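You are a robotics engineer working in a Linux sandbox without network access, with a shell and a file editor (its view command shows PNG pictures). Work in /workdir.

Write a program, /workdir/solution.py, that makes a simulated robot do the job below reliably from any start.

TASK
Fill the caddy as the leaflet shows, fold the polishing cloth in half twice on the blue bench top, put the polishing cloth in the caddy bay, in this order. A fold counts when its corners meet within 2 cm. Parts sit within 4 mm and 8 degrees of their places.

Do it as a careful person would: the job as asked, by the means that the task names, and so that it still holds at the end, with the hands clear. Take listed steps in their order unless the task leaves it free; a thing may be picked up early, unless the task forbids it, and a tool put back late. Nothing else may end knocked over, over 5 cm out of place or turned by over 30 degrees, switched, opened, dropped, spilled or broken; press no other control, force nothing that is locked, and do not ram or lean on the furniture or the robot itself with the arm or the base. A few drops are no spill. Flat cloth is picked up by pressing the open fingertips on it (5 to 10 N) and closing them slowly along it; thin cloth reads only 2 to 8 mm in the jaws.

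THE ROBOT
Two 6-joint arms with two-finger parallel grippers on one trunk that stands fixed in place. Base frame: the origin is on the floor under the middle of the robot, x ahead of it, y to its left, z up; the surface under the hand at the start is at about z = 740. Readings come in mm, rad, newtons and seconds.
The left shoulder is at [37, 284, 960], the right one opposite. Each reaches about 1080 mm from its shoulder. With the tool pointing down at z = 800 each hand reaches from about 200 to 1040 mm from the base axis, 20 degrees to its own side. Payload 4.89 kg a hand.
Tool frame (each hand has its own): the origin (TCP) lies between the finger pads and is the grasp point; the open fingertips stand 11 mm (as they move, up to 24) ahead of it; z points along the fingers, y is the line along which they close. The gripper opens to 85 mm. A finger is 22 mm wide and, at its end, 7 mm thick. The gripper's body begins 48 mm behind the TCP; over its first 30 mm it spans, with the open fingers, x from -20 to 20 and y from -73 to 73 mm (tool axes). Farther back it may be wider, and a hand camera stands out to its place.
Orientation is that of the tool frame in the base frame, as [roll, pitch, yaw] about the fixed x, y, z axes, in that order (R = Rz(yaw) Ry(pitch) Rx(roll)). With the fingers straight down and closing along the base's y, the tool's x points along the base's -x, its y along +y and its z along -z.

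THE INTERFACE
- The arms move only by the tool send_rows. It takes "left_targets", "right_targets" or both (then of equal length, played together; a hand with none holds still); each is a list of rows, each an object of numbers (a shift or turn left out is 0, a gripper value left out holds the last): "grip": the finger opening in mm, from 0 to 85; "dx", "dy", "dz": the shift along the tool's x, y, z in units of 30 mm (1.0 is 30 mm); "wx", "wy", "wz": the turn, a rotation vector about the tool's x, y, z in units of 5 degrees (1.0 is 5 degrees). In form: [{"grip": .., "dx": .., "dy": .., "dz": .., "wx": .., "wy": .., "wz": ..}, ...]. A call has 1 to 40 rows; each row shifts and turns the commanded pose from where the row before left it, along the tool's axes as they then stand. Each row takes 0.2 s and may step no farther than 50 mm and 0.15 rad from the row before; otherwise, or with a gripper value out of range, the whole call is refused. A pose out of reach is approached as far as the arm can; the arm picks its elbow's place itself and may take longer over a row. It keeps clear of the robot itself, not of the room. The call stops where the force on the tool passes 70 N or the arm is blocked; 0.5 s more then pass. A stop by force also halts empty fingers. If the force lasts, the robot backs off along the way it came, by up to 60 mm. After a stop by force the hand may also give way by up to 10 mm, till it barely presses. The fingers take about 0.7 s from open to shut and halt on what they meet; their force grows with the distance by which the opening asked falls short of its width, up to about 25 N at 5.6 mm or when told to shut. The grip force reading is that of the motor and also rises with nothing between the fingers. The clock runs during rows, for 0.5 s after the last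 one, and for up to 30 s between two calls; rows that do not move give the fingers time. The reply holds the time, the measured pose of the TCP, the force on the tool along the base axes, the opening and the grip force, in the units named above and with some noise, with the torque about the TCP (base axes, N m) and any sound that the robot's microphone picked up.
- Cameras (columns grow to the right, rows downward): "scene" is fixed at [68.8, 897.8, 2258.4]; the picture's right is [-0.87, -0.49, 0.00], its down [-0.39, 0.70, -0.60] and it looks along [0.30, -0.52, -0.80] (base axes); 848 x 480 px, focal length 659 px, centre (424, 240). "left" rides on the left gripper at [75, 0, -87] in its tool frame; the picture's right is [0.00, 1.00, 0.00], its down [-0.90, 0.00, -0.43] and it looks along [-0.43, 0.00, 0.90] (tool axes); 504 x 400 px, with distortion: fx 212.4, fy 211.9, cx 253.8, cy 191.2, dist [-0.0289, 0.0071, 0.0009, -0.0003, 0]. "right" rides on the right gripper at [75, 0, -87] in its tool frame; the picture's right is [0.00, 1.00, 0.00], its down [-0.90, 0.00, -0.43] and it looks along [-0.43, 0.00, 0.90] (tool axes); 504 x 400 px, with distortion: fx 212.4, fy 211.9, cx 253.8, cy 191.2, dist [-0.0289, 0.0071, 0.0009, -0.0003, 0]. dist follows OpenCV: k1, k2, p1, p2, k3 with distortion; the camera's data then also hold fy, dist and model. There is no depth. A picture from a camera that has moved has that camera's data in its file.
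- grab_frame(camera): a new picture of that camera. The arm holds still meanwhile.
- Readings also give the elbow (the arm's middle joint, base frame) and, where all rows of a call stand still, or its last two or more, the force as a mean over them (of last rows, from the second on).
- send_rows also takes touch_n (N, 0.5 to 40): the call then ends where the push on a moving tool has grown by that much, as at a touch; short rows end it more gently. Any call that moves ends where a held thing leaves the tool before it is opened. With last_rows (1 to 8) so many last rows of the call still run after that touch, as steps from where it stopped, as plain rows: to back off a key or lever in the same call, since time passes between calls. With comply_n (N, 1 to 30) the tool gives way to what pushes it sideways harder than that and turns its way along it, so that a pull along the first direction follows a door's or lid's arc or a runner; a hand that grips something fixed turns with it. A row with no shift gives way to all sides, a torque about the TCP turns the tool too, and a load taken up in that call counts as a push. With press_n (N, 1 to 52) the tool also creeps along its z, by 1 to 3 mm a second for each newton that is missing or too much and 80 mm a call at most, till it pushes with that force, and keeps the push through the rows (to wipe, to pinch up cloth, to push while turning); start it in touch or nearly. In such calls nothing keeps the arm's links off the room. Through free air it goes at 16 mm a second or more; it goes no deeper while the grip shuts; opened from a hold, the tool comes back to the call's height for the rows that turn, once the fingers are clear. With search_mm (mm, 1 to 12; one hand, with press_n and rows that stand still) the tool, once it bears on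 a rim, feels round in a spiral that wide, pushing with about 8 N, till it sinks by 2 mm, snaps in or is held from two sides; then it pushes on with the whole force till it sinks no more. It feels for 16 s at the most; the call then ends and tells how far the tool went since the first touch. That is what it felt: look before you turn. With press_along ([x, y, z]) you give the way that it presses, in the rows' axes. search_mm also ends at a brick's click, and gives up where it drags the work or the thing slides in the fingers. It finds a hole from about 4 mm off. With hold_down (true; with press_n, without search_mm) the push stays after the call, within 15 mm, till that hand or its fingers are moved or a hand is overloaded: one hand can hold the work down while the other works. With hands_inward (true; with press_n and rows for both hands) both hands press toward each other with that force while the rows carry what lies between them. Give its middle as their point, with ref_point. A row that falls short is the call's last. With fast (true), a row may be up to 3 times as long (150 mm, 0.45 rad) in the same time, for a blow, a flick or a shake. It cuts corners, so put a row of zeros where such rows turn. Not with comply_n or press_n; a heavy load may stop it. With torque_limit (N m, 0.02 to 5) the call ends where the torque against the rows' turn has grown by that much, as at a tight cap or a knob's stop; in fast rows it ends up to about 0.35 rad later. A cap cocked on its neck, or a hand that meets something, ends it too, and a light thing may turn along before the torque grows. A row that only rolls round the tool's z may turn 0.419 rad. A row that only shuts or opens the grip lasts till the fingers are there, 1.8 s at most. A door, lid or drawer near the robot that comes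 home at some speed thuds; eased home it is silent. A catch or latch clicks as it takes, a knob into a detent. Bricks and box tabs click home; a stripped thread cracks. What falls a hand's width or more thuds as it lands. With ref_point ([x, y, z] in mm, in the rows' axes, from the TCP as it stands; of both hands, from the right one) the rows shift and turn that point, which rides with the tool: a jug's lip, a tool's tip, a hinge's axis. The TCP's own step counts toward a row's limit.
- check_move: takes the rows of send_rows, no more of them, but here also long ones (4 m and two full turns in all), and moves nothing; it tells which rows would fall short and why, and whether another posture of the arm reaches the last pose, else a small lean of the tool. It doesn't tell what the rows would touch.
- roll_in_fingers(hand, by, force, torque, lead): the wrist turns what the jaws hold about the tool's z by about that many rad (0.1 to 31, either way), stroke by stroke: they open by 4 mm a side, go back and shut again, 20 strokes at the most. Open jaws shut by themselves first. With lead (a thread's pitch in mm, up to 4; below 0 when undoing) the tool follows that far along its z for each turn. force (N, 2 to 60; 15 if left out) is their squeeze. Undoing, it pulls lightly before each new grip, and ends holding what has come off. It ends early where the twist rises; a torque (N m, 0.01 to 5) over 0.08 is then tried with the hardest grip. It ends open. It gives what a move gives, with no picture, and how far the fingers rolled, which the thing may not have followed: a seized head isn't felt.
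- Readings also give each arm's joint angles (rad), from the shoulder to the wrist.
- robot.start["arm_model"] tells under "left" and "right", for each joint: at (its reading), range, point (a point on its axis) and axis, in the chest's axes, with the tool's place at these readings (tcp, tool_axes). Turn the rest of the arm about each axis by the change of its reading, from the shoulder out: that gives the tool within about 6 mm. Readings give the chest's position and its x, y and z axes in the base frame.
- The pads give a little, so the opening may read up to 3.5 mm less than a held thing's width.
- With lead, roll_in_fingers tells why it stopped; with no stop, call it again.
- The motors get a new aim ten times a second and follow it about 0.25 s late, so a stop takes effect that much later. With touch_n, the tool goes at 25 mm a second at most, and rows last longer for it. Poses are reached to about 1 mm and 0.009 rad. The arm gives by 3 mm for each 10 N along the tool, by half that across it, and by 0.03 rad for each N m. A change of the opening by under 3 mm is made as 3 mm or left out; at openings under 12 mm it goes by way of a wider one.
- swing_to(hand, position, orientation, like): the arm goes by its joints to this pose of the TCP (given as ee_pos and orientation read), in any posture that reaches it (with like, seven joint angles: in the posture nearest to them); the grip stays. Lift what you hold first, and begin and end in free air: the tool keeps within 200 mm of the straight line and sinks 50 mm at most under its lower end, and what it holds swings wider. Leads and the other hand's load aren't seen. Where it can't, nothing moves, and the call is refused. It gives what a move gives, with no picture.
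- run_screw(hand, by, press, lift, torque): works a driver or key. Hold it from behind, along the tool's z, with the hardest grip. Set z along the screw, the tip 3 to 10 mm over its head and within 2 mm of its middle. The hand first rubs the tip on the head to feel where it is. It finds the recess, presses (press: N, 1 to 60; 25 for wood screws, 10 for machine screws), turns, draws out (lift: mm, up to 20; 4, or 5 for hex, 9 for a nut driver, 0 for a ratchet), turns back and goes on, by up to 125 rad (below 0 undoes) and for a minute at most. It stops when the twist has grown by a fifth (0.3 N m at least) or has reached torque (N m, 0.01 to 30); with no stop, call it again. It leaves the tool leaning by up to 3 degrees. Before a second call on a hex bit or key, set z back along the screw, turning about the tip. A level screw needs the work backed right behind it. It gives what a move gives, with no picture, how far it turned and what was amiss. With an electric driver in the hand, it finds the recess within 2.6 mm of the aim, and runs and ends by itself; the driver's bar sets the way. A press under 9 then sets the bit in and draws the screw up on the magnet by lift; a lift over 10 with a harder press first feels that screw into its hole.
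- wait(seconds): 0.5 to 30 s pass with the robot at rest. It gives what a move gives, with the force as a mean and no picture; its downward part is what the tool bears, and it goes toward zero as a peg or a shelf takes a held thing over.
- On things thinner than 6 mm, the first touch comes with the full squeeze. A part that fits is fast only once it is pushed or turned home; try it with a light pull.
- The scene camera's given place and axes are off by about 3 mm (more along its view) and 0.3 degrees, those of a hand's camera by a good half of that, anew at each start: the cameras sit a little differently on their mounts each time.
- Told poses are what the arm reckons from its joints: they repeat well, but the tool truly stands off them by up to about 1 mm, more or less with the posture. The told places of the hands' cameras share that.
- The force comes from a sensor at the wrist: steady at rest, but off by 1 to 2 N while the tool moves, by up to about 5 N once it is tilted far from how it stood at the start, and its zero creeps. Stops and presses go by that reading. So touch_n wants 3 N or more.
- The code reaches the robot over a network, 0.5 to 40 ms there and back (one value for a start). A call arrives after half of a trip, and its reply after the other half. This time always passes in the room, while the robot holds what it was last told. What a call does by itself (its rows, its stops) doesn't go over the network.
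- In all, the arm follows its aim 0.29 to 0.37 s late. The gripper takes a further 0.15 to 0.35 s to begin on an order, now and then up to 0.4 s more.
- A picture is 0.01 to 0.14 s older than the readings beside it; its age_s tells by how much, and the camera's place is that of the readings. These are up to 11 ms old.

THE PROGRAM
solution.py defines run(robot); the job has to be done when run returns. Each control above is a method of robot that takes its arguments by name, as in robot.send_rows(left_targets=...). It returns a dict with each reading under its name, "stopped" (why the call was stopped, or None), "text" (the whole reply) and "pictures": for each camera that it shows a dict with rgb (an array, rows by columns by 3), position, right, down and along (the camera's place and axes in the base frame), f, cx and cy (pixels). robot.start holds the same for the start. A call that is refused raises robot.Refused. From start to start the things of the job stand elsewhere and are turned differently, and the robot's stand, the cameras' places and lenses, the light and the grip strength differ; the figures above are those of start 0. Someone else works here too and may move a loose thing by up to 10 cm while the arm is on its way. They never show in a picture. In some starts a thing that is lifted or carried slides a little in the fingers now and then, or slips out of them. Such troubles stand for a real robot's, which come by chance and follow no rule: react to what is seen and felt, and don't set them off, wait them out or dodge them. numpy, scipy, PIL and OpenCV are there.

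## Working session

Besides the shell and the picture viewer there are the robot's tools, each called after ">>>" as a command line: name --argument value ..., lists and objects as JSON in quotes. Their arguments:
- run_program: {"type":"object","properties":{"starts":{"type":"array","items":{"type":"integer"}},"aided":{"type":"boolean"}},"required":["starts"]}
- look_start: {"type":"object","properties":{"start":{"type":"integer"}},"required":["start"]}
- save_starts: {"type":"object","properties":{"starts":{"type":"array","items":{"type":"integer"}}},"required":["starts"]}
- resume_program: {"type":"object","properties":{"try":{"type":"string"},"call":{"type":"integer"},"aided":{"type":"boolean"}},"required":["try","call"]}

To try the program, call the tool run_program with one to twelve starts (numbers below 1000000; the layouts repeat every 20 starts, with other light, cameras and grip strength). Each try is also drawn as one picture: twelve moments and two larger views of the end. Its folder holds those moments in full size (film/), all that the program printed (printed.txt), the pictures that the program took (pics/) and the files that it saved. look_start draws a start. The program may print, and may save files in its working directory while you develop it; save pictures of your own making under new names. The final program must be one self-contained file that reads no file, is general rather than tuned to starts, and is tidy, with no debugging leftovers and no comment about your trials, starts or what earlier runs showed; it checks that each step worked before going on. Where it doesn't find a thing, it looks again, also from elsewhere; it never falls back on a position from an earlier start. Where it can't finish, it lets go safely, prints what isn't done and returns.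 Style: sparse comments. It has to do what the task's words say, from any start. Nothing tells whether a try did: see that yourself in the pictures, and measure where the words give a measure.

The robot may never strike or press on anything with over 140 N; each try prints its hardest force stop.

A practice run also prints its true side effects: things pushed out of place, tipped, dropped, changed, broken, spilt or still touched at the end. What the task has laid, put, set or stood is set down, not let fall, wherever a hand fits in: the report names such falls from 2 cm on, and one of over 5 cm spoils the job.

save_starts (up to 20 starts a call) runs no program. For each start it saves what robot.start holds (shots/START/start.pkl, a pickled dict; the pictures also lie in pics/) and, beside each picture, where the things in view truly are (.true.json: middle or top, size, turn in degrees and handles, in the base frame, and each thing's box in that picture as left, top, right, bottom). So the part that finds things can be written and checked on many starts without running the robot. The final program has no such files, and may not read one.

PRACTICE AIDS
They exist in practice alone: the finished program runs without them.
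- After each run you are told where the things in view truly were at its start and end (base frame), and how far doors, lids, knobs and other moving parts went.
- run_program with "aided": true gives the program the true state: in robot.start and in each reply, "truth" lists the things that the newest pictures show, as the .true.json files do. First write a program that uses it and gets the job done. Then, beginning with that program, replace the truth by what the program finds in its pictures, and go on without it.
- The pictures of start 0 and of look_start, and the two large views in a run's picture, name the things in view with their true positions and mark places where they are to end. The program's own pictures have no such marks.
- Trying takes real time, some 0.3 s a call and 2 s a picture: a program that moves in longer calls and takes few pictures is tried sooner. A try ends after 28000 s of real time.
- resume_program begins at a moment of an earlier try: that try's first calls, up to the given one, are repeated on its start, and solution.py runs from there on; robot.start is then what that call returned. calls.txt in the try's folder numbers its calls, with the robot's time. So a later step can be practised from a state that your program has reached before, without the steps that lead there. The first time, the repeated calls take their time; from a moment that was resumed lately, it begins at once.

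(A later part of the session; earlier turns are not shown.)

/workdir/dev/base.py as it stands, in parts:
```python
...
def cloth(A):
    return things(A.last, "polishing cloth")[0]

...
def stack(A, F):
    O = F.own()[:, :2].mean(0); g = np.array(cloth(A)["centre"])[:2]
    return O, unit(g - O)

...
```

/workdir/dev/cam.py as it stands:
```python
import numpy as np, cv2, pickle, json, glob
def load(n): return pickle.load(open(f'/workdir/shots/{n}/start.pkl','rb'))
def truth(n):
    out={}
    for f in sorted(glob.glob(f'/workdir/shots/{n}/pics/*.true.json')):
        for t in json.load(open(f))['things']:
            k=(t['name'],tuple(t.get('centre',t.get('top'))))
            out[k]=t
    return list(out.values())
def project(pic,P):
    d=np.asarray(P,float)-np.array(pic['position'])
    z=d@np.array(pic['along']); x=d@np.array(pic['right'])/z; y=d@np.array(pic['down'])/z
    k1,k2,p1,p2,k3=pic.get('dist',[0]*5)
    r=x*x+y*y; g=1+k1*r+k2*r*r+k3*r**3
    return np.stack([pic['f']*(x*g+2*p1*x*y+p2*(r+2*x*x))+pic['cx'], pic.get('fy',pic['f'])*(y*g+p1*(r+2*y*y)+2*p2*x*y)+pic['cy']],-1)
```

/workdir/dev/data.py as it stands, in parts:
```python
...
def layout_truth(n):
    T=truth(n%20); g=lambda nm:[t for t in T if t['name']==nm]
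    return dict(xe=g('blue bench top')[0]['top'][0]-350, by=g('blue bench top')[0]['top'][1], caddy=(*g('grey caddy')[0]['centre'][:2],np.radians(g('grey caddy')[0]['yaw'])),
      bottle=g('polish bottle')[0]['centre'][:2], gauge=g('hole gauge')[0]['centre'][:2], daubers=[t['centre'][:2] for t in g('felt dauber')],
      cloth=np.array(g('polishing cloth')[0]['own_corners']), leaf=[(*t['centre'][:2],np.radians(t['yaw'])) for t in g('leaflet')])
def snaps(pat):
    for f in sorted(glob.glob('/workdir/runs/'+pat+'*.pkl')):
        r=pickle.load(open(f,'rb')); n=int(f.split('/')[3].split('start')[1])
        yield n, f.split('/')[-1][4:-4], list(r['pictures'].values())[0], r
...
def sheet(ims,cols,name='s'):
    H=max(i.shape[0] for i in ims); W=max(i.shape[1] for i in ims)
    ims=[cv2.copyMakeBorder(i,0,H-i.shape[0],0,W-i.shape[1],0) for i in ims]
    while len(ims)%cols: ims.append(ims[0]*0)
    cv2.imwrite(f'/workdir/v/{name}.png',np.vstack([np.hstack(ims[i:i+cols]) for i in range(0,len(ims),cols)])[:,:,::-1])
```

View /workdir/v/s.png

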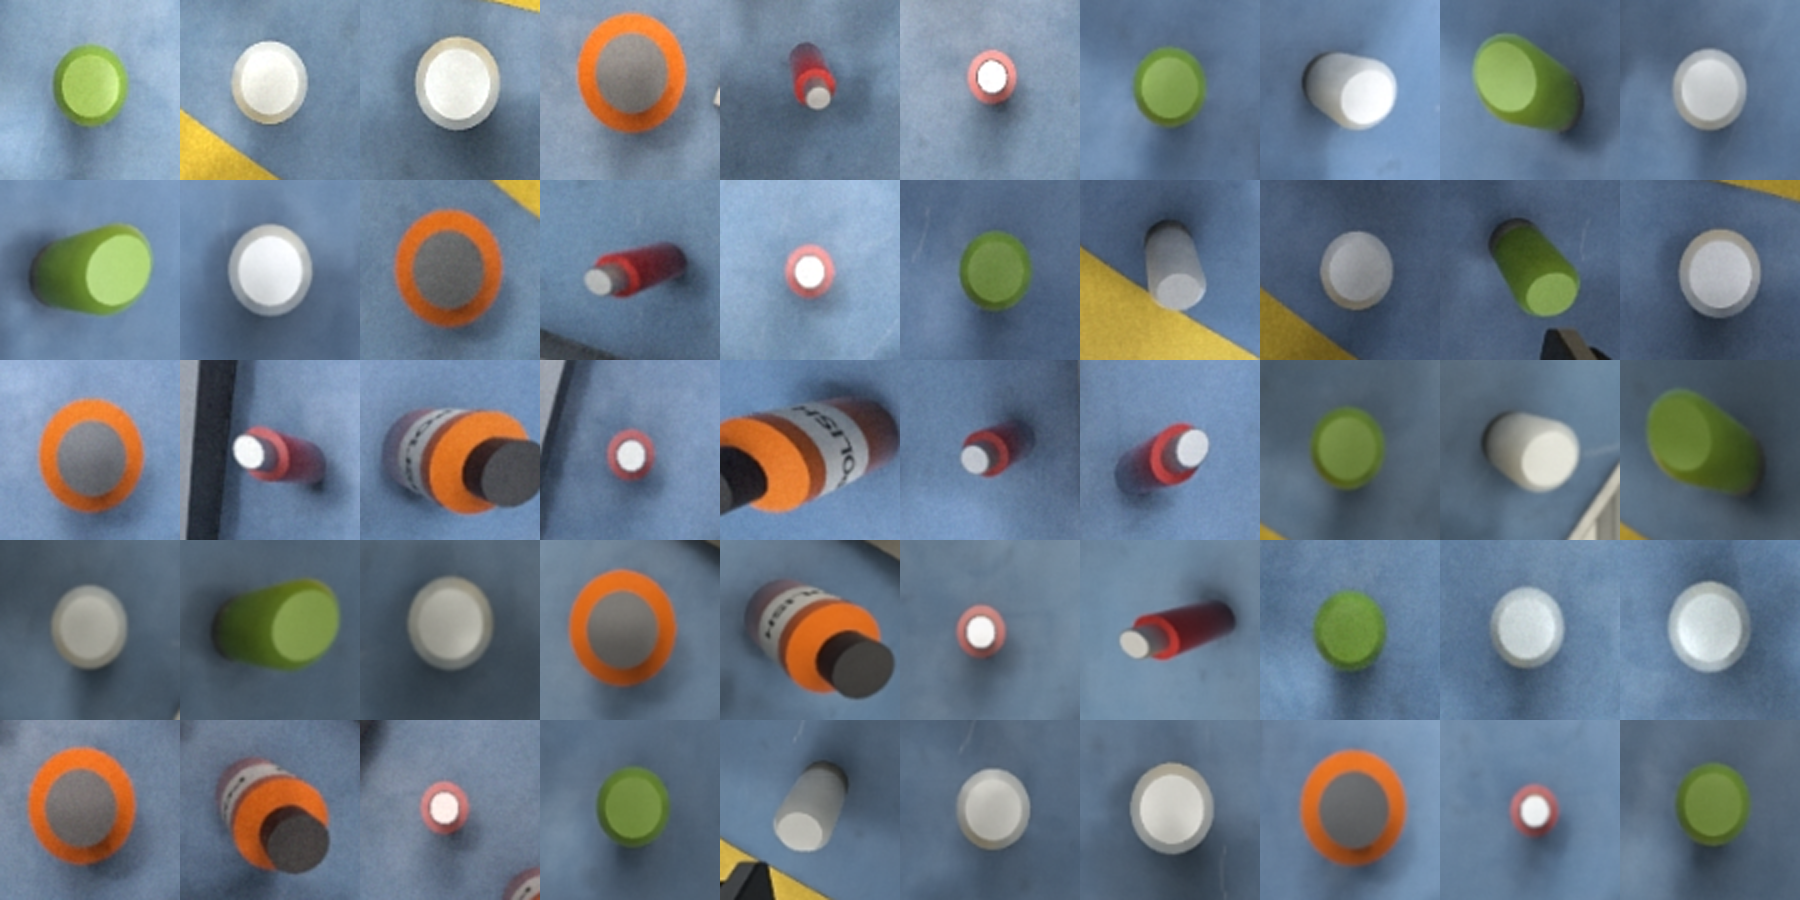

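```bash
mkdir -p /workdir/src && cd /workdir && cat > src/a_geom.py <<'E'
"""Fills the caddy, folds the polishing cloth twice and lays it in the caddy's bay (mm, rad, N)."""
import cv2
import numpy as np
from scipy.ndimage import map_coordinates
from scipy.optimize import least_squares
from scipy.spatial import ConvexHull
from scipy.spatial.transform import Rotation

HANDS = ("left", "right")
SIDE = {"left": 1, "right": -1}
X, Y = np.eye(2)
UP = np.array([0.0, 0.0, 1.0])
BENCH = 740.0
TRAVEL = BENCH + 185

# In the leaflet's order. hole: place along the caddy's row; grasp: TCP height over the part's foot.
PARTS = {
    "polish bottle": dict(colour="orange", radius=20, shoulder=76, cap=12, height=98, hole=-77.5, grasp=65),
    "green dauber": dict(colour="green", radius=15, shoulder=57, cap=11.5, height=64, hole=-20, grasp=55),
    "white dauber": dict(colour="white", radius=15, shoulder=57, cap=11.5, height=64, hole=34, grasp=55),
    "hole gauge": dict(colour="red", radius=10, shoulder=48, cap=5.5, height=63, hole=83, grasp=54),
}
CADDY = np.array([210.0, 270.0])
CADDY_TOP, CADDY_FLOOR = BENCH + 30, BENCH + 4
HOLE_ROW, BAY_MIDDLE = 101.0, -32.5
LEAFLET_WIDTH = 420.0


class Failed(Exception):
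    pass


def unit(v):
    return np.asarray(v, float) / np.linalg.norm(v)


def at(xy, z):
    xy = np.asarray(xy, float)[..., :2]
    return np.concatenate([xy, np.full(xy.shape[:-1] + (1,), z, float)], -1)


def heading(v):
    return float(np.arctan2(v[1], v[0]))


def wrap(angle, period=2 * np.pi):
    return (angle + period / 2) % period - period / 2


def spun(xy, angle):
    c, s = np.cos(angle), np.sin(angle)
    return np.asarray(xy, float) @ [[c, s], [-s, c]]


def turn(axis, angle):
    return Rotation.from_rotvec(unit(axis) * angle).as_matrix()


def down(yaw):
    """Tool pointing down, its camera looking toward the heading yaw."""
    return turn(UP, yaw) @ np.diag([-1.0, 1.0, -1.0])


def apart(a, b):
    return float(np.hypot(a[0] - b[0], a[1] - b[1]))


def placed(points, pose):
    points = np.array(points, float)
    points[..., :2] = spun(points[..., :2], pose[2]) + pose[:2]
    return points


def rectangle(size):
    return np.array([[-1, -1], [1, -1], [1, 1], [-1, 1]]) * np.asarray(size) / 2


def circle(radius, n=24):
    angles = np.arange(n) * 2 * np.pi / n
    return radius * np.c_[np.cos(angles), np.sin(angles)]


def part_shape(name, xy, foot=BENCH):
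    p = PARTS[name]
    rings = ((p["radius"], 0), (p["radius"], p["shoulder"]), (p["cap"], p["height"]))
    return np.vstack([at(circle(r) + xy[:2], foot + z) for r, z in rings])


def caddy_shape(pose):
    return placed(np.vstack([at(rectangle(CADDY), z) for z in (BENCH, CADDY_TOP)]), pose)


def leaflet_shape(foot):
    section = ((0, 0), (135, 265), (195, 0))
    return placed([[x, s * LEAFLET_WIDTH / 2, BENCH + z] for x, z in section for s in (-1, 1)], foot)


def hole_of(name, caddy):
    return placed([PARTS[name]["hole"], HOLE_ROW], caddy)


E
cat > src/b_see.py <<'E'
class View:
    """A hand camera's picture, sorted by colour; the blue bench serves as white balance."""

    def __init__(self, picture, opening, mount):
        self.picture, self.mount = picture, mount
        rgb = cv2.GaussianBlur(picture["rgb"].astype(np.float32), (0, 0), 0.8) + 4
        row, column = np.indices(rgb.shape[:2])
        row, column = (row - picture["cy"]) / picture["f"], (column - picture["cx"]) / picture["f"]
        self.clear = (row < 0.125) | ((row < 0.6) & (np.abs(column) < (opening / 2 - 3) / 130))
        blue = np.log(rgb[..., 2] / rgb[..., 0])
        lit = rgb[..., 1] > 55
        bench = np.median(rgb[lit & (np.abs(blue - np.percentile(blue[lit], 96)) < 0.16)], axis=0)
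        rgb = rgb / bench * np.float32([0.82, 1, 1.21])
        a, b = np.log(rgb[..., 0] / rgb[..., 1]), np.log(rgb[..., 2] / rgb[..., 1])
        hue, strength = np.degrees(np.arctan2(b, a)), np.hypot(a, b)
        self.light = rgb[..., 1]
        self.blueness = rgb[..., 2] - rgb[..., 0]
        blue = (b - a > 0.2) & (a < 0)
        grey = (strength < 0.2) & ~blue
        self.masks = {
            "blue": blue,
            "grey": grey,
            "white": grey & (self.light > 0.85),
            "red": (strength > 0.28) & (hue > -18) & (hue < 40),
            "orange": (strength > 0.5) & (hue > -64) & (hue < -30),
            "yellow": (strength > 0.33) & (hue > -94) & (hue < -66),
            "green": (strength > 0.35) & (hue > -135) & (hue < -96),
        }

    def frame(self, mount=None):
        mount = self.mount if mount is None else mount
        axes = np.array([self.picture[k] for k in ("right", "down", "along")], float)
        return self.picture["position"] + mount[:3] @ axes, Rotation.from_rotvec(mount[3:] / 1000).as_matrix() @ axes

    def project(self, points, mount=None):
        eye, axes = self.frame(mount)
        local = (points - eye) @ axes.T
        x, y = np.moveaxis(local[..., :2] / np.maximum(local[..., 2:], 1), -1, 0)
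        k1, k2, p1, p2, k3 = self.picture["dist"]
        r = np.minimum(x * x + y * y, 3)
        gain = 1 + r * (k1 + r * (k2 + r * k3)) + 2 * (p1 * np.clip(y, -2, 2) + p2 * np.clip(x, -2, 2))
        return np.stack([self.picture["f"] * (x * gain + p2 * r) + self.picture["cx"],
                         self.picture["fy"] * (y * gain + p1 * r) + self.picture["cy"]], -1)

    def ground(self, pixels, z):
        p = self.picture
        lens = np.array([[p["f"], 0, p["cx"]], [0, p["fy"], p["cy"]], [0, 0, 1]])
        flat = cv2.undistortPoints(np.array(pixels, float).reshape(-1, 1, 2), lens, np.array(p["dist"], float))
        eye, axes = self.frame()
        rays = at(flat[:, 0], 1) @ axes
        return (eye + rays * (z - eye[2]) / np.minimum(rays[:, 2:], -0.01))[:, :2]

    def sample(self, image, pixels):
        return map_coordinates(image.astype(np.float32), [pixels[..., 1], pixels[..., 0]], order=1)


def grid(low, high, cell):
    return np.stack(np.meshgrid(*[np.arange(a, b, cell) for a, b in zip(low, high)], indexing="ij"), -1).astype(float)


def share(views, colour, points):
    """For each point, the share of the views that show the colour there; 0 where none sees it."""
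    seen = hits = 0
    for view in views:
        pixels = view.project(points)
        seen = seen + view.sample(view.clear, pixels)
        hits = hits + view.sample(view.masks[colour] & view.clear, pixels)
    return hits / np.maximum(seen, 1)


def outline_edges(view, shape, reach):
    """Points on a convex shape's silhouette (as vertex weights), and where the bench begins beside each."""
    pixels = view.project(shape)
    hull = ConvexHull(pixels).vertices
    weights, normals = [], []
    for i, j in zip(hull, np.roll(hull, -1)):
        n = int(np.ceil(np.linalg.norm(shape[j] - shape[i]) / 4))
        for t in (np.arange(n) + 0.5) / n:
            weights.append(np.bincount([i, j], [1 - t, t], len(shape)))
            normals.append(spun(unit(pixels[j] - pixels[i]), -np.pi / 2))
    weights, normals = np.array(weights), np.array(normals)
    steps = np.arange(-reach - 3, reach + 3.1, 0.5)
    start = view.project(weights @ shape)
    lines = start[:, None] + steps[:, None] * normals[:, None]
    profile = view.sample(view.blueness, lines)
    rise = np.gradient(profile, axis=1)
    jump = (profile[:, 9:-3] - profile[:, 3:-9]) * (view.sample(view.masks["blue"], lines)[:, 12:] > 0.5)
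    peak = np.argmax(jump, axis=1) + 6
    weight = np.maximum(rise, 0) ** 2 * (np.abs(steps - steps[peak, None]) <= 2.5) + 1e-12
    found = start + normals * (weight @ steps / weight.sum(1))[:, None]
    seen = view.sample(view.clear, lines).min(1) > 0.99
    good = seen & (jump.max(1) > 0.08)
    return weights[good], normals[good], found[good], seen.sum()


def fit_outline(views, shape_at, pose, reaches=(10, 5, 3), calibrate=False):
    """Returns the fitted pose, the share of the visible outline that agrees, and the camera's mounting error."""
    n = len(pose)
    state = np.r_[pose, views[0].mount] if calibrate else np.array(pose, float)
    for reach in reaches:
        if calibrate:
            for view in views:
                view.mount = state[n:]
        edges = [outline_edges(view, shape_at(state[:n]), reach) for view in views]
        if sum(len(e[0]) for e in edges) < 8:
            return state[:n], 0.0, views[0].mount

        def misses(s):
            shape, mount = shape_at(s[:n]), s[n:] if calibrate else None
            return np.concatenate([((view.project(weights @ shape, mount) - found) * normals).sum(1)
                                   for view, (weights, normals, found, _) in zip(views, edges)])

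        state = least_squares(lambda s: np.r_[misses(s), 0.3 * s[n:]], state, loss="cauchy",
                              f_scale=reach / 5, x_scale="jac").x
    agreed = (np.abs(misses(state)) < 1.5).sum() / sum(e[3] for e in edges)
    return state[:n], agreed, state[n:] if calibrate else views[0].mount


def find_bench(views):
    """The low and the high corner of the bench top, as far as it is seen."""
    cells = grid((150, -900), (1300, 900), 5)
    blue = cv2.morphologyEx(np.uint8(share(views, "blue", at(cells, BENCH)) > 0.6), cv2.MORPH_OPEN, np.ones((3, 3)))
    count, labels, stats, _ = cv2.connectedComponentsWithStats(blue)
    points = cells[np.isin(labels, [i for i in range(1, count) if stats[i, cv2.CC_STAT_AREA] > 1500])]
    return np.percentile(points, [0.2, 99.8], axis=0) if len(points) else None


def find_box(views, bench, size, z, yaws):
    """Pose and score of the grey rectangle that is best surrounded by bench or cloth."""
    cells = grid(bench[0], bench[1], 5)
    grey, blue, yellow = (share(views, colour, at(cells, z)) for colour in ("grey", "blue", "yellow"))
    offsets = grid((-250, -250), (251, 251), 5)
    best = None, -np.inf
    for yaw in yaws:
        beyond = (np.abs(spun(offsets, -yaw)) - np.asarray(size) / 2).max(-1)
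        inside, ring = beyond < 0, (beyond > 5) & (beyond < 30)
        score = sum(cv2.filter2D(image, -1, kernel / kernel.sum(), borderType=cv2.BORDER_CONSTANT)
                    for image, kernel in ((grey - blue - yellow, inside), (blue + yellow, ring)))
        if score.max() > best[1]:
            best = np.r_[cells.reshape(-1, 2)[score.argmax()], yaw], score.max()
    return best


def find_leaflet(views, bench):
    pose, score = find_box(views, bench, (50, LEAFLET_WIDTH), BENCH + 10, np.radians(np.arange(-20, 21, 2)))
    return np.r_[placed([-30, 0], pose), pose[2]] if score > 1 else None


def find_caddy(views, bench):
    pose, score = find_box(views, bench, CADDY, CADDY_TOP - 5, np.radians(np.arange(0, 180, 4)))
    pose, agreed, _ = fit_outline(views, caddy_shape, pose, (8, 5))
    return pose if score > 1.3 and agreed > 0.4 else None


def hole_contrast(view, caddy):
    """How much darker it is just inside the holes' rims than just outside."""
    rims = [np.vstack([at(hole_of(name, caddy) + circle(p["radius"] + d), CADDY_TOP) for name, p in PARTS.items()])
            for d in (-2, 4)]
    inside, outside = (np.log(view.sample(view.light, view.project(rim)) + 0.05) for rim in rims)
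    seen = np.minimum(*(view.sample(view.clear, view.project(rim)) for rim in rims)) > 0.99
    return np.mean(np.clip(outside - inside, -0.3, 0.3) * seen)


def blobs(view, name, bench, hidden):
    """Rough places (xy, merit) of patches that have the part's colour and about its size."""
    part = PARTS[name]
    mask = np.uint8(view.masks[part["colour"]] & view.clear)
    for shape in hidden:
        outline = cv2.convexHull(np.int32(view.project(shape).clip(-5000, 5000)))
        cv2.fillConvexPoly(mask, outline, 0)
        cv2.polylines(mask, [outline], True, 0, 5)
    if part["colour"] != "red":
        mask = cv2.morphologyEx(mask, cv2.MORPH_OPEN, np.ones((5, 5) if part["colour"] == "white" else (2, 2)))
    count, labels = cv2.connectedComponents(cv2.dilate(mask, np.ones((3, 3))))
    found = []
    for i in range(1, count):
        hull = cv2.convexHull(cv2.findNonZero(np.uint8(labels == i)))
        middle, size, _ = cv2.minAreaRect(np.float32(view.ground(hull, BENCH + 0.7 * part["shoulder"])))
        eye = view.frame()[0]
        slant = apart(middle, eye) / (eye[2] - BENCH)
        width = min(size) / (2 * part["radius"])
        if 0.6 < width < 1.9 and max(size) < 2 * part["height"] and np.all((bench[0] < middle) & (middle < bench[1])):
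            found.append((np.array(middle), -abs(np.log(width / 1.15)) - 0.3 * slant))
    return found


E
cat > dev/lib.py <<'E'
import glob
from data import *
np.set_printoptions(precision=2,suppress=True,linewidth=200)
exec(''.join(open(f).read() for f in sorted(glob.glob('/workdir/src/[a-y]_*.py'))))
Z6=np.zeros(6)
def paint(v):
    im=v.picture['rgb'].copy()//3
    for k,c in dict(blue=(0,0,160),grey=(110,110,110),white=(255,255,255),red=(255,0,0),orange=(255,128,0),yellow=(200,200,0),green=(0,255,0)).items(): im[v.masks[k]]=c
    im[~v.clear]//=2
    return im
E
cat > dev/t7.py <<'E'
from lib import *
import time
ims=[]
for n in (20,27,32,36,22,39,26,35):
    T=layout_truth(n); t=time.time()
    V=[View(p,85,Z6) for _,_,p,_ in snaps(f'027_start{n}/*survey')]
    b=find_bench(V); lf=find_leaflet(V,b); c=find_caddy(V,b)
    print(n,b.ravel(),T['xe'],T['by'],'leaf',lf,np.array(T['leaf']),'cad',c[:2]-T['caddy'][:2],round(wrap(c[2]-T['caddy'][2],np.pi),3), round(find_box(V,b,CADDY,765,[c[2]])[1],2), round(fit_outline(V,caddy_shape,c,(5,))[1],2))
    hid=[leaflet_shape(lf),caddy_shape(c)]
    for name in PARTS:
        B=sorted([x for v in V for x in blobs(v,name,b,hid)],key=lambda x:-x[1])
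        P=np.array([T['bottle'],T['gauge'],*T['daubers']] if 'dauber' in name else [T[name.split()[1]]])
        print('   ',name,[(int(np.linalg.norm(P-x,axis=1).min()),round(float(m),2)) for x,m in B],end='')
    print('  %.1fs'%(time.time()-t))
    if n in(27,32,22): ims+=[paint(v) for v in V]
sheet(ims,4)
E
cd dev && python3 t7.py
```

```text
20 [ 415. -645. 1115.  650.] 420.0 0.0 leaf [865.   0.   0.] [] cad [-4.23  0.08] 0.009 1.95 0.98
    polish bottle [(5, -0.46), (13, -1.0)]    green dauber [(2, -0.13), (4, -0.21)]    white dauber [(4, -0.03), (0, -0.26), (5, -0.4)]    hole gauge [(5, -0.15), (15, -0.39), (113, -0.46), (21, -0.5), (115, -0.77)]  0.7s
27 [ 415. -550. 1115.  750.] 420.0 100.0 leaf [885.07 172.09  -0.07] [[987.   161.    -1.62]] cad [-0.96 -4.72] -0.009 1.9 0.94
    polish bottle [(9, -0.3), (15, -0.37), (11, -0.86)]    green dauber [(2, -0.09), (1, -0.36)]    white dauber [(4, -0.23), (23, -0.37), (11, -0.46), (16, -0.7)]    hole gauge [(6, -0.2), (86, -0.35), (4, -0.36), (67, -0.69), (138, -0.79), (135, -0.85)]  0.7s
32 [ 270. -595.  970.  695.] 270.0 50.0 leaf [750.  50.   0.] [[859.    50.    -1.57]] cad [-0.74 -1.63] -0.006 1.97 1.0
    polish bottle [(4, -0.32), (17, -0.44), (14, -0.46)]    green dauber [(0, -0.17), (1, -0.3)]    white dauber [(4, -0.27), (3, -0.28), (237, -0.42), (15, -0.56), (372, -0.65), (8, -0.68)]    hole gauge [(3, -0.21), (5, -0.28), (43, -0.38), (7, -0.45), (130, -0.58), (50, -0.75)]  0.6s
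36 [ 320. -595. 1015.  700.] 320.0 50.0 leaf [795.  85.   0.] [[900.    88.    -1.59]] cad [-3.95 -1.45] 0.002 1.95 0.98
    polish bottle [(4, -0.29), (5, -0.31), (14, -0.34)]    green dauber [(1, -0.17), (3, -0.22)]    white dauber [(6, -0.15), (8, -0.27), (3, -0.3), (279, -0.34), (34, -0.43), (11, -0.7)]    hole gauge [(5, -0.2), (11, -0.33), (323, -0.52), (338, -0.53), (304, -0.67), (35, -0.9), (281, -0.96)]  0.6s
22 [ 465. -600. 1170.  695.] 470.0 50.0 leaf [930.  45.   0.] [] cad [ 0.51 -2.82] -0.002 1.93 1.0
    polish bottle [(2, -0.32), (13, -0.43), (11, -0.99)]    green dauber [(2, -0.07), (2, -0.35)]    white dauber [(2, -0.09), (11, -0.28), (7, -0.39), (378, -0.46), (14, -0.92)]    hole gauge [(3, -0.38), (104, -0.51), (154, -0.63)]  0.8s
39 [ 370. -545. 1070.  745.] 370.0 100.0 leaf [850. 115.   0.] [[953.   109.    -1.59]] cad [ 0.45 -1.58] 0.004 1.93 0.99
    polish bottle [(6, -0.32), (14, -0.36), (21, -0.61)]    green dauber [(2, -0.15), (11, -0.36)]    white dauber [(4, -0.13), (1, -0.27), (13, -0.39), (11, -0.49), (17, -0.72)]    hole gauge [(3, -0.18), (4, -0.36), (76, -0.52), (72, -0.71), (160, -0.88)]  0.6s
26 [ 270. -645.  965.  650.] 270.0 0.0 leaf [745.  85.   0.] [[851.    86.    -1.55]] cad [-0.58 -0.87] -0.002 1.92 0.85
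    polish bottle [(1, -0.45), (9, -0.46)]    green dauber [(5, -0.15), (5, -0.2)]    white dauber [(2, -0.12), (1, -0.22), (18, -0.41), (15, -0.42)]    hole gauge [(2, -0.25), (134, -0.29), (3, -0.33), (58, -0.43), (102, -0.44), (100, -0.77)]  0.6s
35 [ 370. -690. 1070.  600.] 370.0 -50.0 leaf [845. -50.   0.] [] cad [-1.55  1.31] 0.01 1.95 0.96
    polish bottle [(2, -0.34)]    green dauber [(3, -0.18), (3, -0.23)]    white dauber [(1, -0.08), (2, -0.25), (19, -0.69)]    hole gauge [(11, -0.3), (6, -0.34), (25, -0.43), (253, -0.71), (204, -0.87)]  0.6s
```

View /workdir/v/s.png

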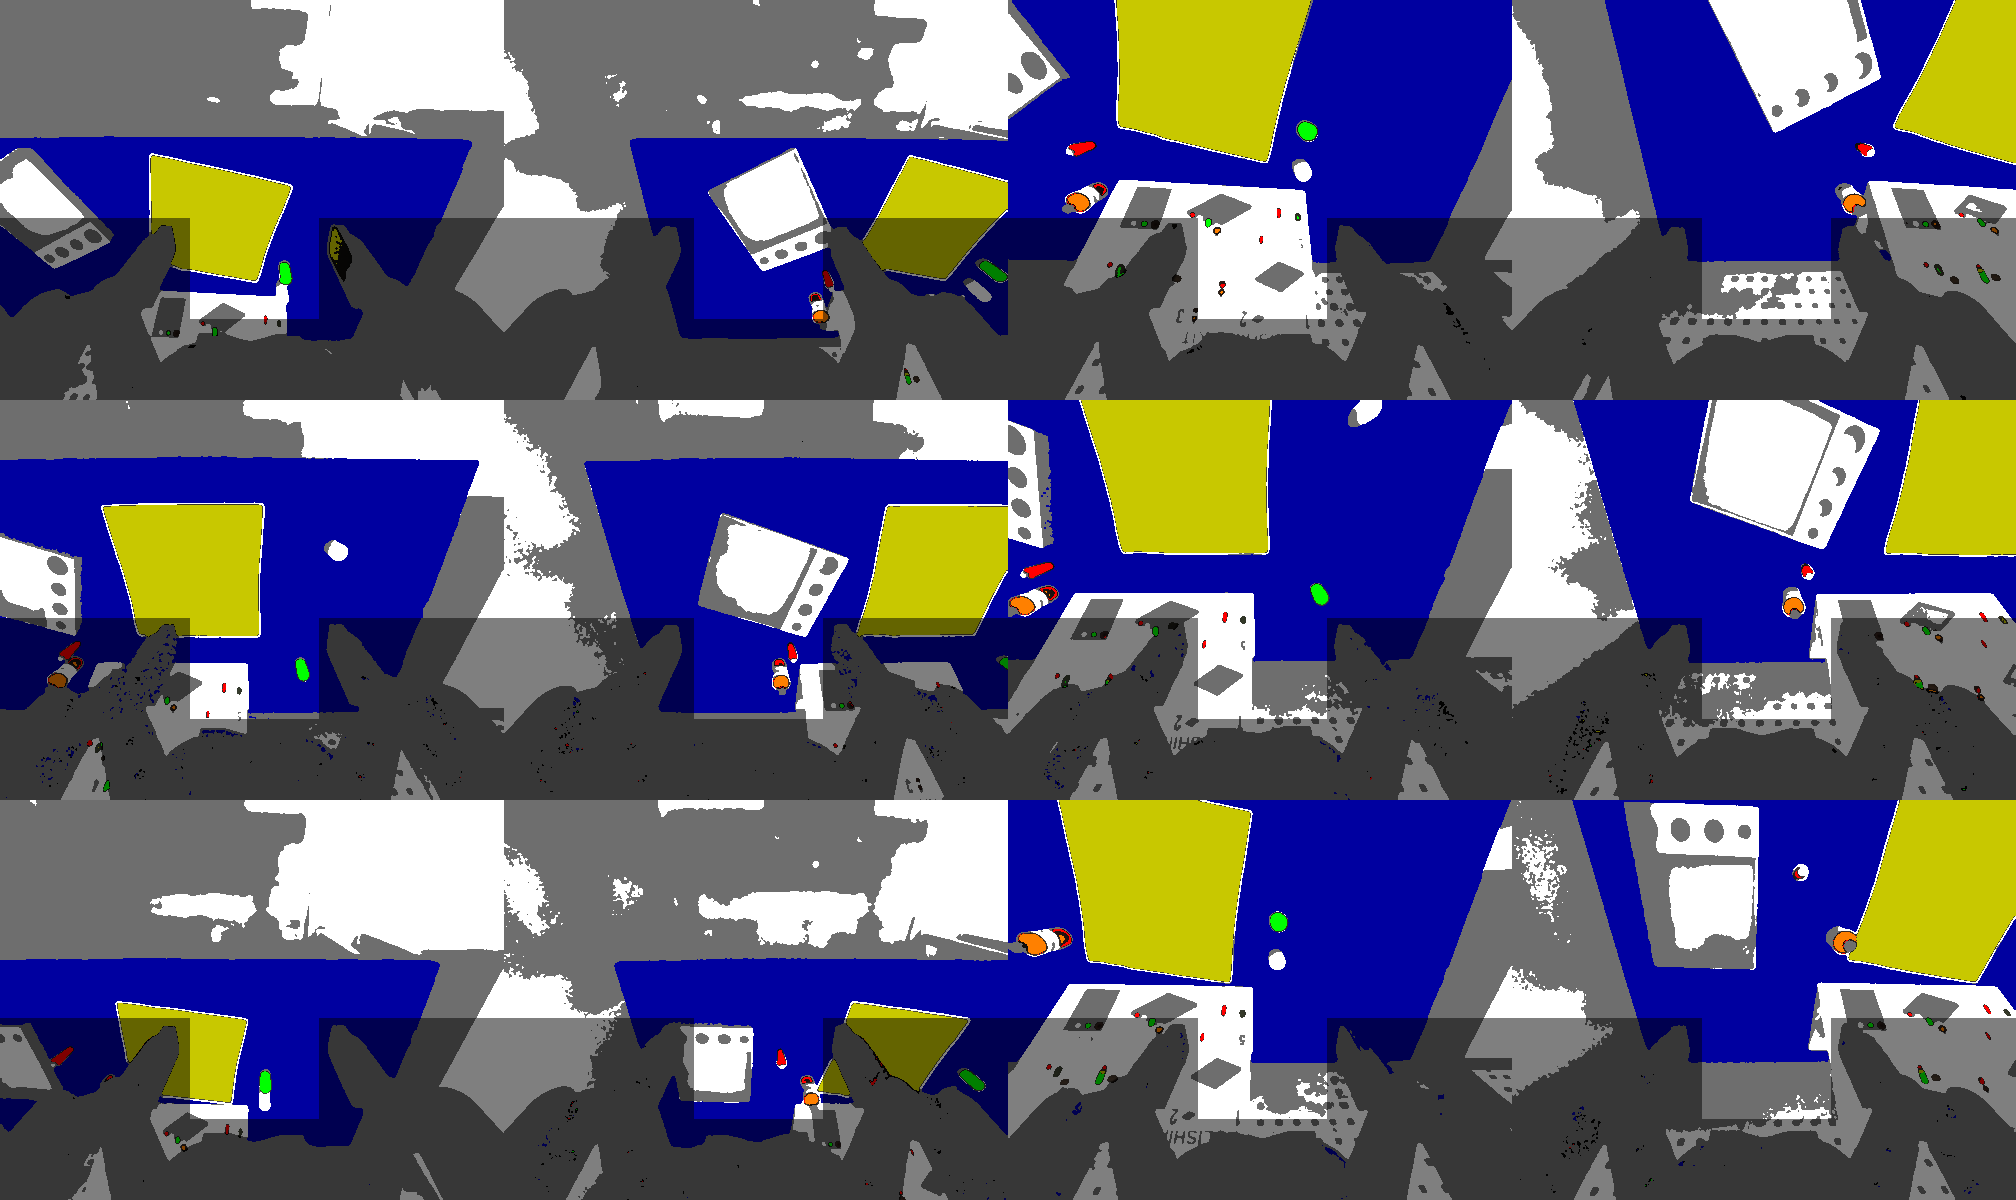

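```bash
cd /workdir/dev && sed -i 's/placed(\[-30, 0\], pose)/placed([-25, 0], pose)/' ../src/b_see.py && cat > t8.py <<'E'
from lib import *
H=[];S=[];PP={}
def rim(v,c,r):
    for it in range(2):
        d=circle(1,48); s=np.arange(-3,3.01,.25)
        px=v.project(at(c+d[:,None]*(r+s)[:,None],770)); 
        if v.sample(v.clear,px).min()<.99: return None
        g=np.gradient(v.sample(v.light,px),axis=1); k=g.argmax(1); w=np.maximum(g,0)**2*(abs(s-s[k,None])<1.3)+1e-12
        off=w@s/w.sum(1); P=c+d*(r+off)[:,None]; wt=np.minimum(g.max(1)/.01,1)
        x=least_squares(lambda x:wt*(np.linalg.norm(P-x[:2],axis=1)-x[2]),[*c,r],loss='cauchy',f_scale=.3).x; c,r=x[:2],x[2]
    return x
for n in (20,27,32,36,22,39,26,35):
    T=layout_truth(n)
    V=[View(p,85,Z6) for _,_,p,_ in list(snaps(f'027_start{n}/*caddy'))+list(snaps(f'027_start{n}/*holes'))]
    c0=np.array(T['caddy'])
    c,ag,m=fit_outline(V,caddy_shape,c0,(8,4,3,3),True)
    print(n,'err',c-c0,'ag %.2f'%ag,'mount',m,'contrast',np.array([hole_contrast(V[0],c),hole_contrast(V[0],c+[0,0,np.pi])]),'single',*[(fit_outline([v],caddy_shape,c,(4,3))[0]-c)*[1,1,100] for v in V])
    s=fit_outline(V,lambda q:placed(np.vstack([at(rectangle(q[3:5]), z) for z in (740,770)]),q),[*c,210,270],(3,3),True); S.append(s[0][3:])
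    for v in V: v.mount=m
    for v in V[1:]:
        row=[]
        for name,p in PARTS.items():
            x=rim(v,hole_of(name,c),p['radius']+1)
            row+=[np.nan]*3 if x is None else [*spun(x[:2]-c[:2],-c[2]),x[2]]
        H.append(row)
    W=[View(p,85,m) for _,_,p,_ in list(snaps(f'027_start{n}/*ottle'))+list(snaps(f'027_start{n}/*gauge'))]
    print('   ',*[fit_outline([v],lambda q:part_shape(k,q),T[k.split()[1]],(5,3))[0]-T[k.split()[1]] for v,k in zip(W,('polish bottle','hole gauge'))])
    for k in ('polish bottle','hole gauge'):
        p=PARTS[k]
        q,ag,_=fit_outline(W+V,lambda q:np.vstack([at(circle(r)+q[:2],740+z) for r,z in ((q[2],0),(q[2],q[3]),(q[4],p['height']))]),[*T[k.split()[1]],p['radius'],p['shoulder'],p['cap']],(4,3))
        PP.setdefault(k,[]).append(q[2:])
print(np.array(S).T); print(np.array(H)); print(np.nanmean(H,0)); print(np.nanstd(H,0))
for k in PP: print(k,np.median(PP[k],0),np.std(PP[k],0))
E
python3 t8.py
```

```text
20 err [0.05 0.73 0.01] ag 0.98 mount [ 0.98  3.86  1.62 -0.08 -0.27  4.02] contrast [ 0.3  -0.07] single [-0.01 -0.03  0.03] [0.01 0.01 0.01] [ 0.01 -0.   -0.04]
    [0.94 1.09] [0.67 1.22]
27 err [-1.12 -1.07 -0.  ] ag 0.95 mount [ 1.22 -0.6  -0.21  1.25 -8.12  5.54] contrast [ 0.3  -0.02] single [-0.06 -0.05  0.04] [-0.01  0.03  0.02] [ 0.04  0.01 -0.04]
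    [-0.96 -0.37] [-1.62 -0.36]
32 err [-1.25  1.51 -0.01] ag 1.00 mount [ 1.54  0.39 -1.58 -0.16  0.06 -7.77] contrast [ 0.29 -0.03] single [ 0.01  0.06 -0.01] [0.02 0.01 0.08] [-0.01 -0.03 -0.05]
    [-1.4   0.72] [-0.9   0.89]
36 err [-1.51  0.26  0.  ] ag 1.00 mount [ 0.64  0.93  0.32  4.58 -0.98 -2.5 ] contrast [ 0.29 -0.03] single [-0.03 -0.04 -0.01] [ 0.02  0.05 -0.06] [0.06 0.01 0.11]
    [-1.03 -0.29] [-1.49 -0.14]
22 err [ 0.95 -0.92 -0.01] ag 1.00 mount [ 1.04  0.84 -0.24 -0.6  -0.44 -7.2 ] contrast [ 0.12 -0.03] single [ 0.07 -0.   -0.04] [-0.04 -0.01 -0.09] [-0.04  0.01  0.14]
    [ 1.38 -0.99] [ 1.18 -0.39]
39 err [ 1.62 -0.57  0.01] ag 1.00 mount [0.59 0.07 0.02 3.43 0.41 0.44] contrast [ 0.3  -0.02] single [-0.04  0.    0.01] [0.01 0.01 0.05] [ 0.03 -0.01 -0.08]
    [ 0.93 -1.13] [ 1.33 -0.76]
26 err [-0.6  -1.12 -0.  ] ag 1.00 mount [-0.8  -0.32 -4.34  3.16 -3.57  1.29] contrast [ 0.3  -0.01] single [-0.12 -0.02  0.03] [0.01 0.04 0.06] [ 0.05 -0.01 -0.09]
    [-0.21 -0.9 ] [-0.07 -0.59]
35 err [-0.55 -1.7   0.01] ag 0.99 mount [-0.39  2.   -2.64  1.96  4.16  2.49] contrast [ 0.3  -0.06] single [ 0.   -0.08  0.  ] [-0.01  0.07  0.01] [ 0.01 -0.   -0.02]
    [ 0.11 -1.07] [ 0.04 -1.02]
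[[209.39 210.15 210.   210.24 210.03 210.7  212.58 210.14]
 [269.83 269.95 269.85 270.19 270.23 270.74 274.55 270.1 ]]
[[-77.98 100.33  20.73 -20.16 100.38  15.84  33.69 100.31  15.86    nan    nan    nan]
 [   nan    nan    nan -19.89 100.3   15.89  33.87 100.27  15.88  82.95 100.25  10.65]
 [-77.99 100.56  20.67 -20.3  100.53  15.8   33.35 100.48  15.86    nan    nan    nan]
 [   nan    nan    nan -19.87 100.59  15.87  33.79 100.55  15.74  82.68 100.53  10.69]
 [-77.85 100.39  20.83 -19.88 100.37  15.92  33.84 100.35  15.82    nan    nan    nan]
 [   nan    nan    nan -19.96 100.36  15.93  33.83 100.3   15.84  82.88 100.35  10.67]
 [   nan    nan    nan -20.21 100.35  15.94  33.68 100.41  15.86  82.89 100.44  10.73]
 [-78.05 100.41  20.75 -19.96 100.45  15.9   33.87 100.42  15.88    nan    nan    nan]
 [   nan    nan    nan -19.88 100.45  15.75  34.01 100.36  15.74  83.15 100.44  10.52]
 [-78.02 100.42  20.51 -20.02 100.34  15.74  33.76 100.38  15.88    nan    nan    nan]
 [-77.7  100.22  20.66 -19.88 100.21  15.67  33.92 100.2   15.74    nan    nan    nan]
 [   nan    nan    nan -19.94 100.21  15.83  33.73 100.26  15.68  82.89 100.24  10.3 ]
 [-77.76 100.37  20.87 -19.96 100.39  15.79  33.89 100.42  15.85    nan    nan    nan]
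 [   nan    nan    nan -20.16 100.39  15.87  33.63 100.37  15.77  82.83 100.32  10.65]
 [-78.   100.13  20.56 -20.03 100.19  15.72  33.83 100.16  15.81    nan    nan    nan]
 [   nan    nan    nan -19.77 100.32  15.81  33.93 100.24  15.71  82.98 100.15  10.41]]
[-77.92 100.35  20.7  -19.99 100.36  15.83  33.79 100.34  15.81  82.91 100.34  10.58]
[0.12 0.12 0.12 0.14 0.11 0.08 0.15 0.1  0.07 0.12 0.12 0.14]
polish bottle [19.61 74.3  11.47] [ 0.3   1.62 29.39]
hole gauge [ 9.25 54.82  5.8 ] [0.21 2.36 0.54]
```

```bash
cd /workdir && ls runs/027_start39/film; python3 - <<'E'
import sys; sys.path.insert(0,'dev')
from data import *
ims=[]
for n in (0,1,3,5,8,9,12,14):
    s=load(n); p=s['pictures']['scene']
    for h in ('right','left'):
        u,v=np.round(project(p,np.array(s[h+'_ee_pos'])+[0,0,90])).astype(int)
        if 60<u<788 and 60<v<420: ims.append(cv2.resize(p['rgb'][v-60:v+60,u-60:u+60],None,fx=2.5,fy=2.5,interpolation=cv2.INTER_CUBIC))
sheet(ims[:10],5)
E
grep -h "stopped" runs/02[3-6]*/printed.txt | sed 's/.*stopped/stopped/' | sort | uniq -c | sort -rn | head; tail -5 runs/026_start6/calls.txt | cut -c1-300
```

```text
00_0s.png
01_6s.png
02_11s.png
03_11s.png
04_17s.png
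05_23s.png
06_30s.png
07_36s.png
08_46s.png
09_46s.png
10_51s.png
11_51s.png
      2 stopped in row 4 (left hand): the held thing left the tool; the commanded pose is now the measured one
      2 stopped in row 26 (right hand): the force on the tool passed its limit at 70 N (the readings are from after th
      1 stopped in row 6 (right hand): the force on the tool passed its limit at 70 N (the readings are from after the
      1 stopped in row 4 (right hand): the force on the tool passed its limit at 70 N (the readings are from after the
      1 stopped in row 3 (right hand): the held thing left the tool; the commanded pose is now the measured one
      1 stopped in row 27 (left hand): the force on the tool passed its limit at 70 N (the readings are from after the
      1 stopped in row 18 (right hand): the held thing left the tool; the commanded pose is now the measured one
28 74.2 s send_rows
29 77.1 s send_rows
30 82.2 s send_rows
31 84.4 s send_rows
32 84.4 s grab_frame
```

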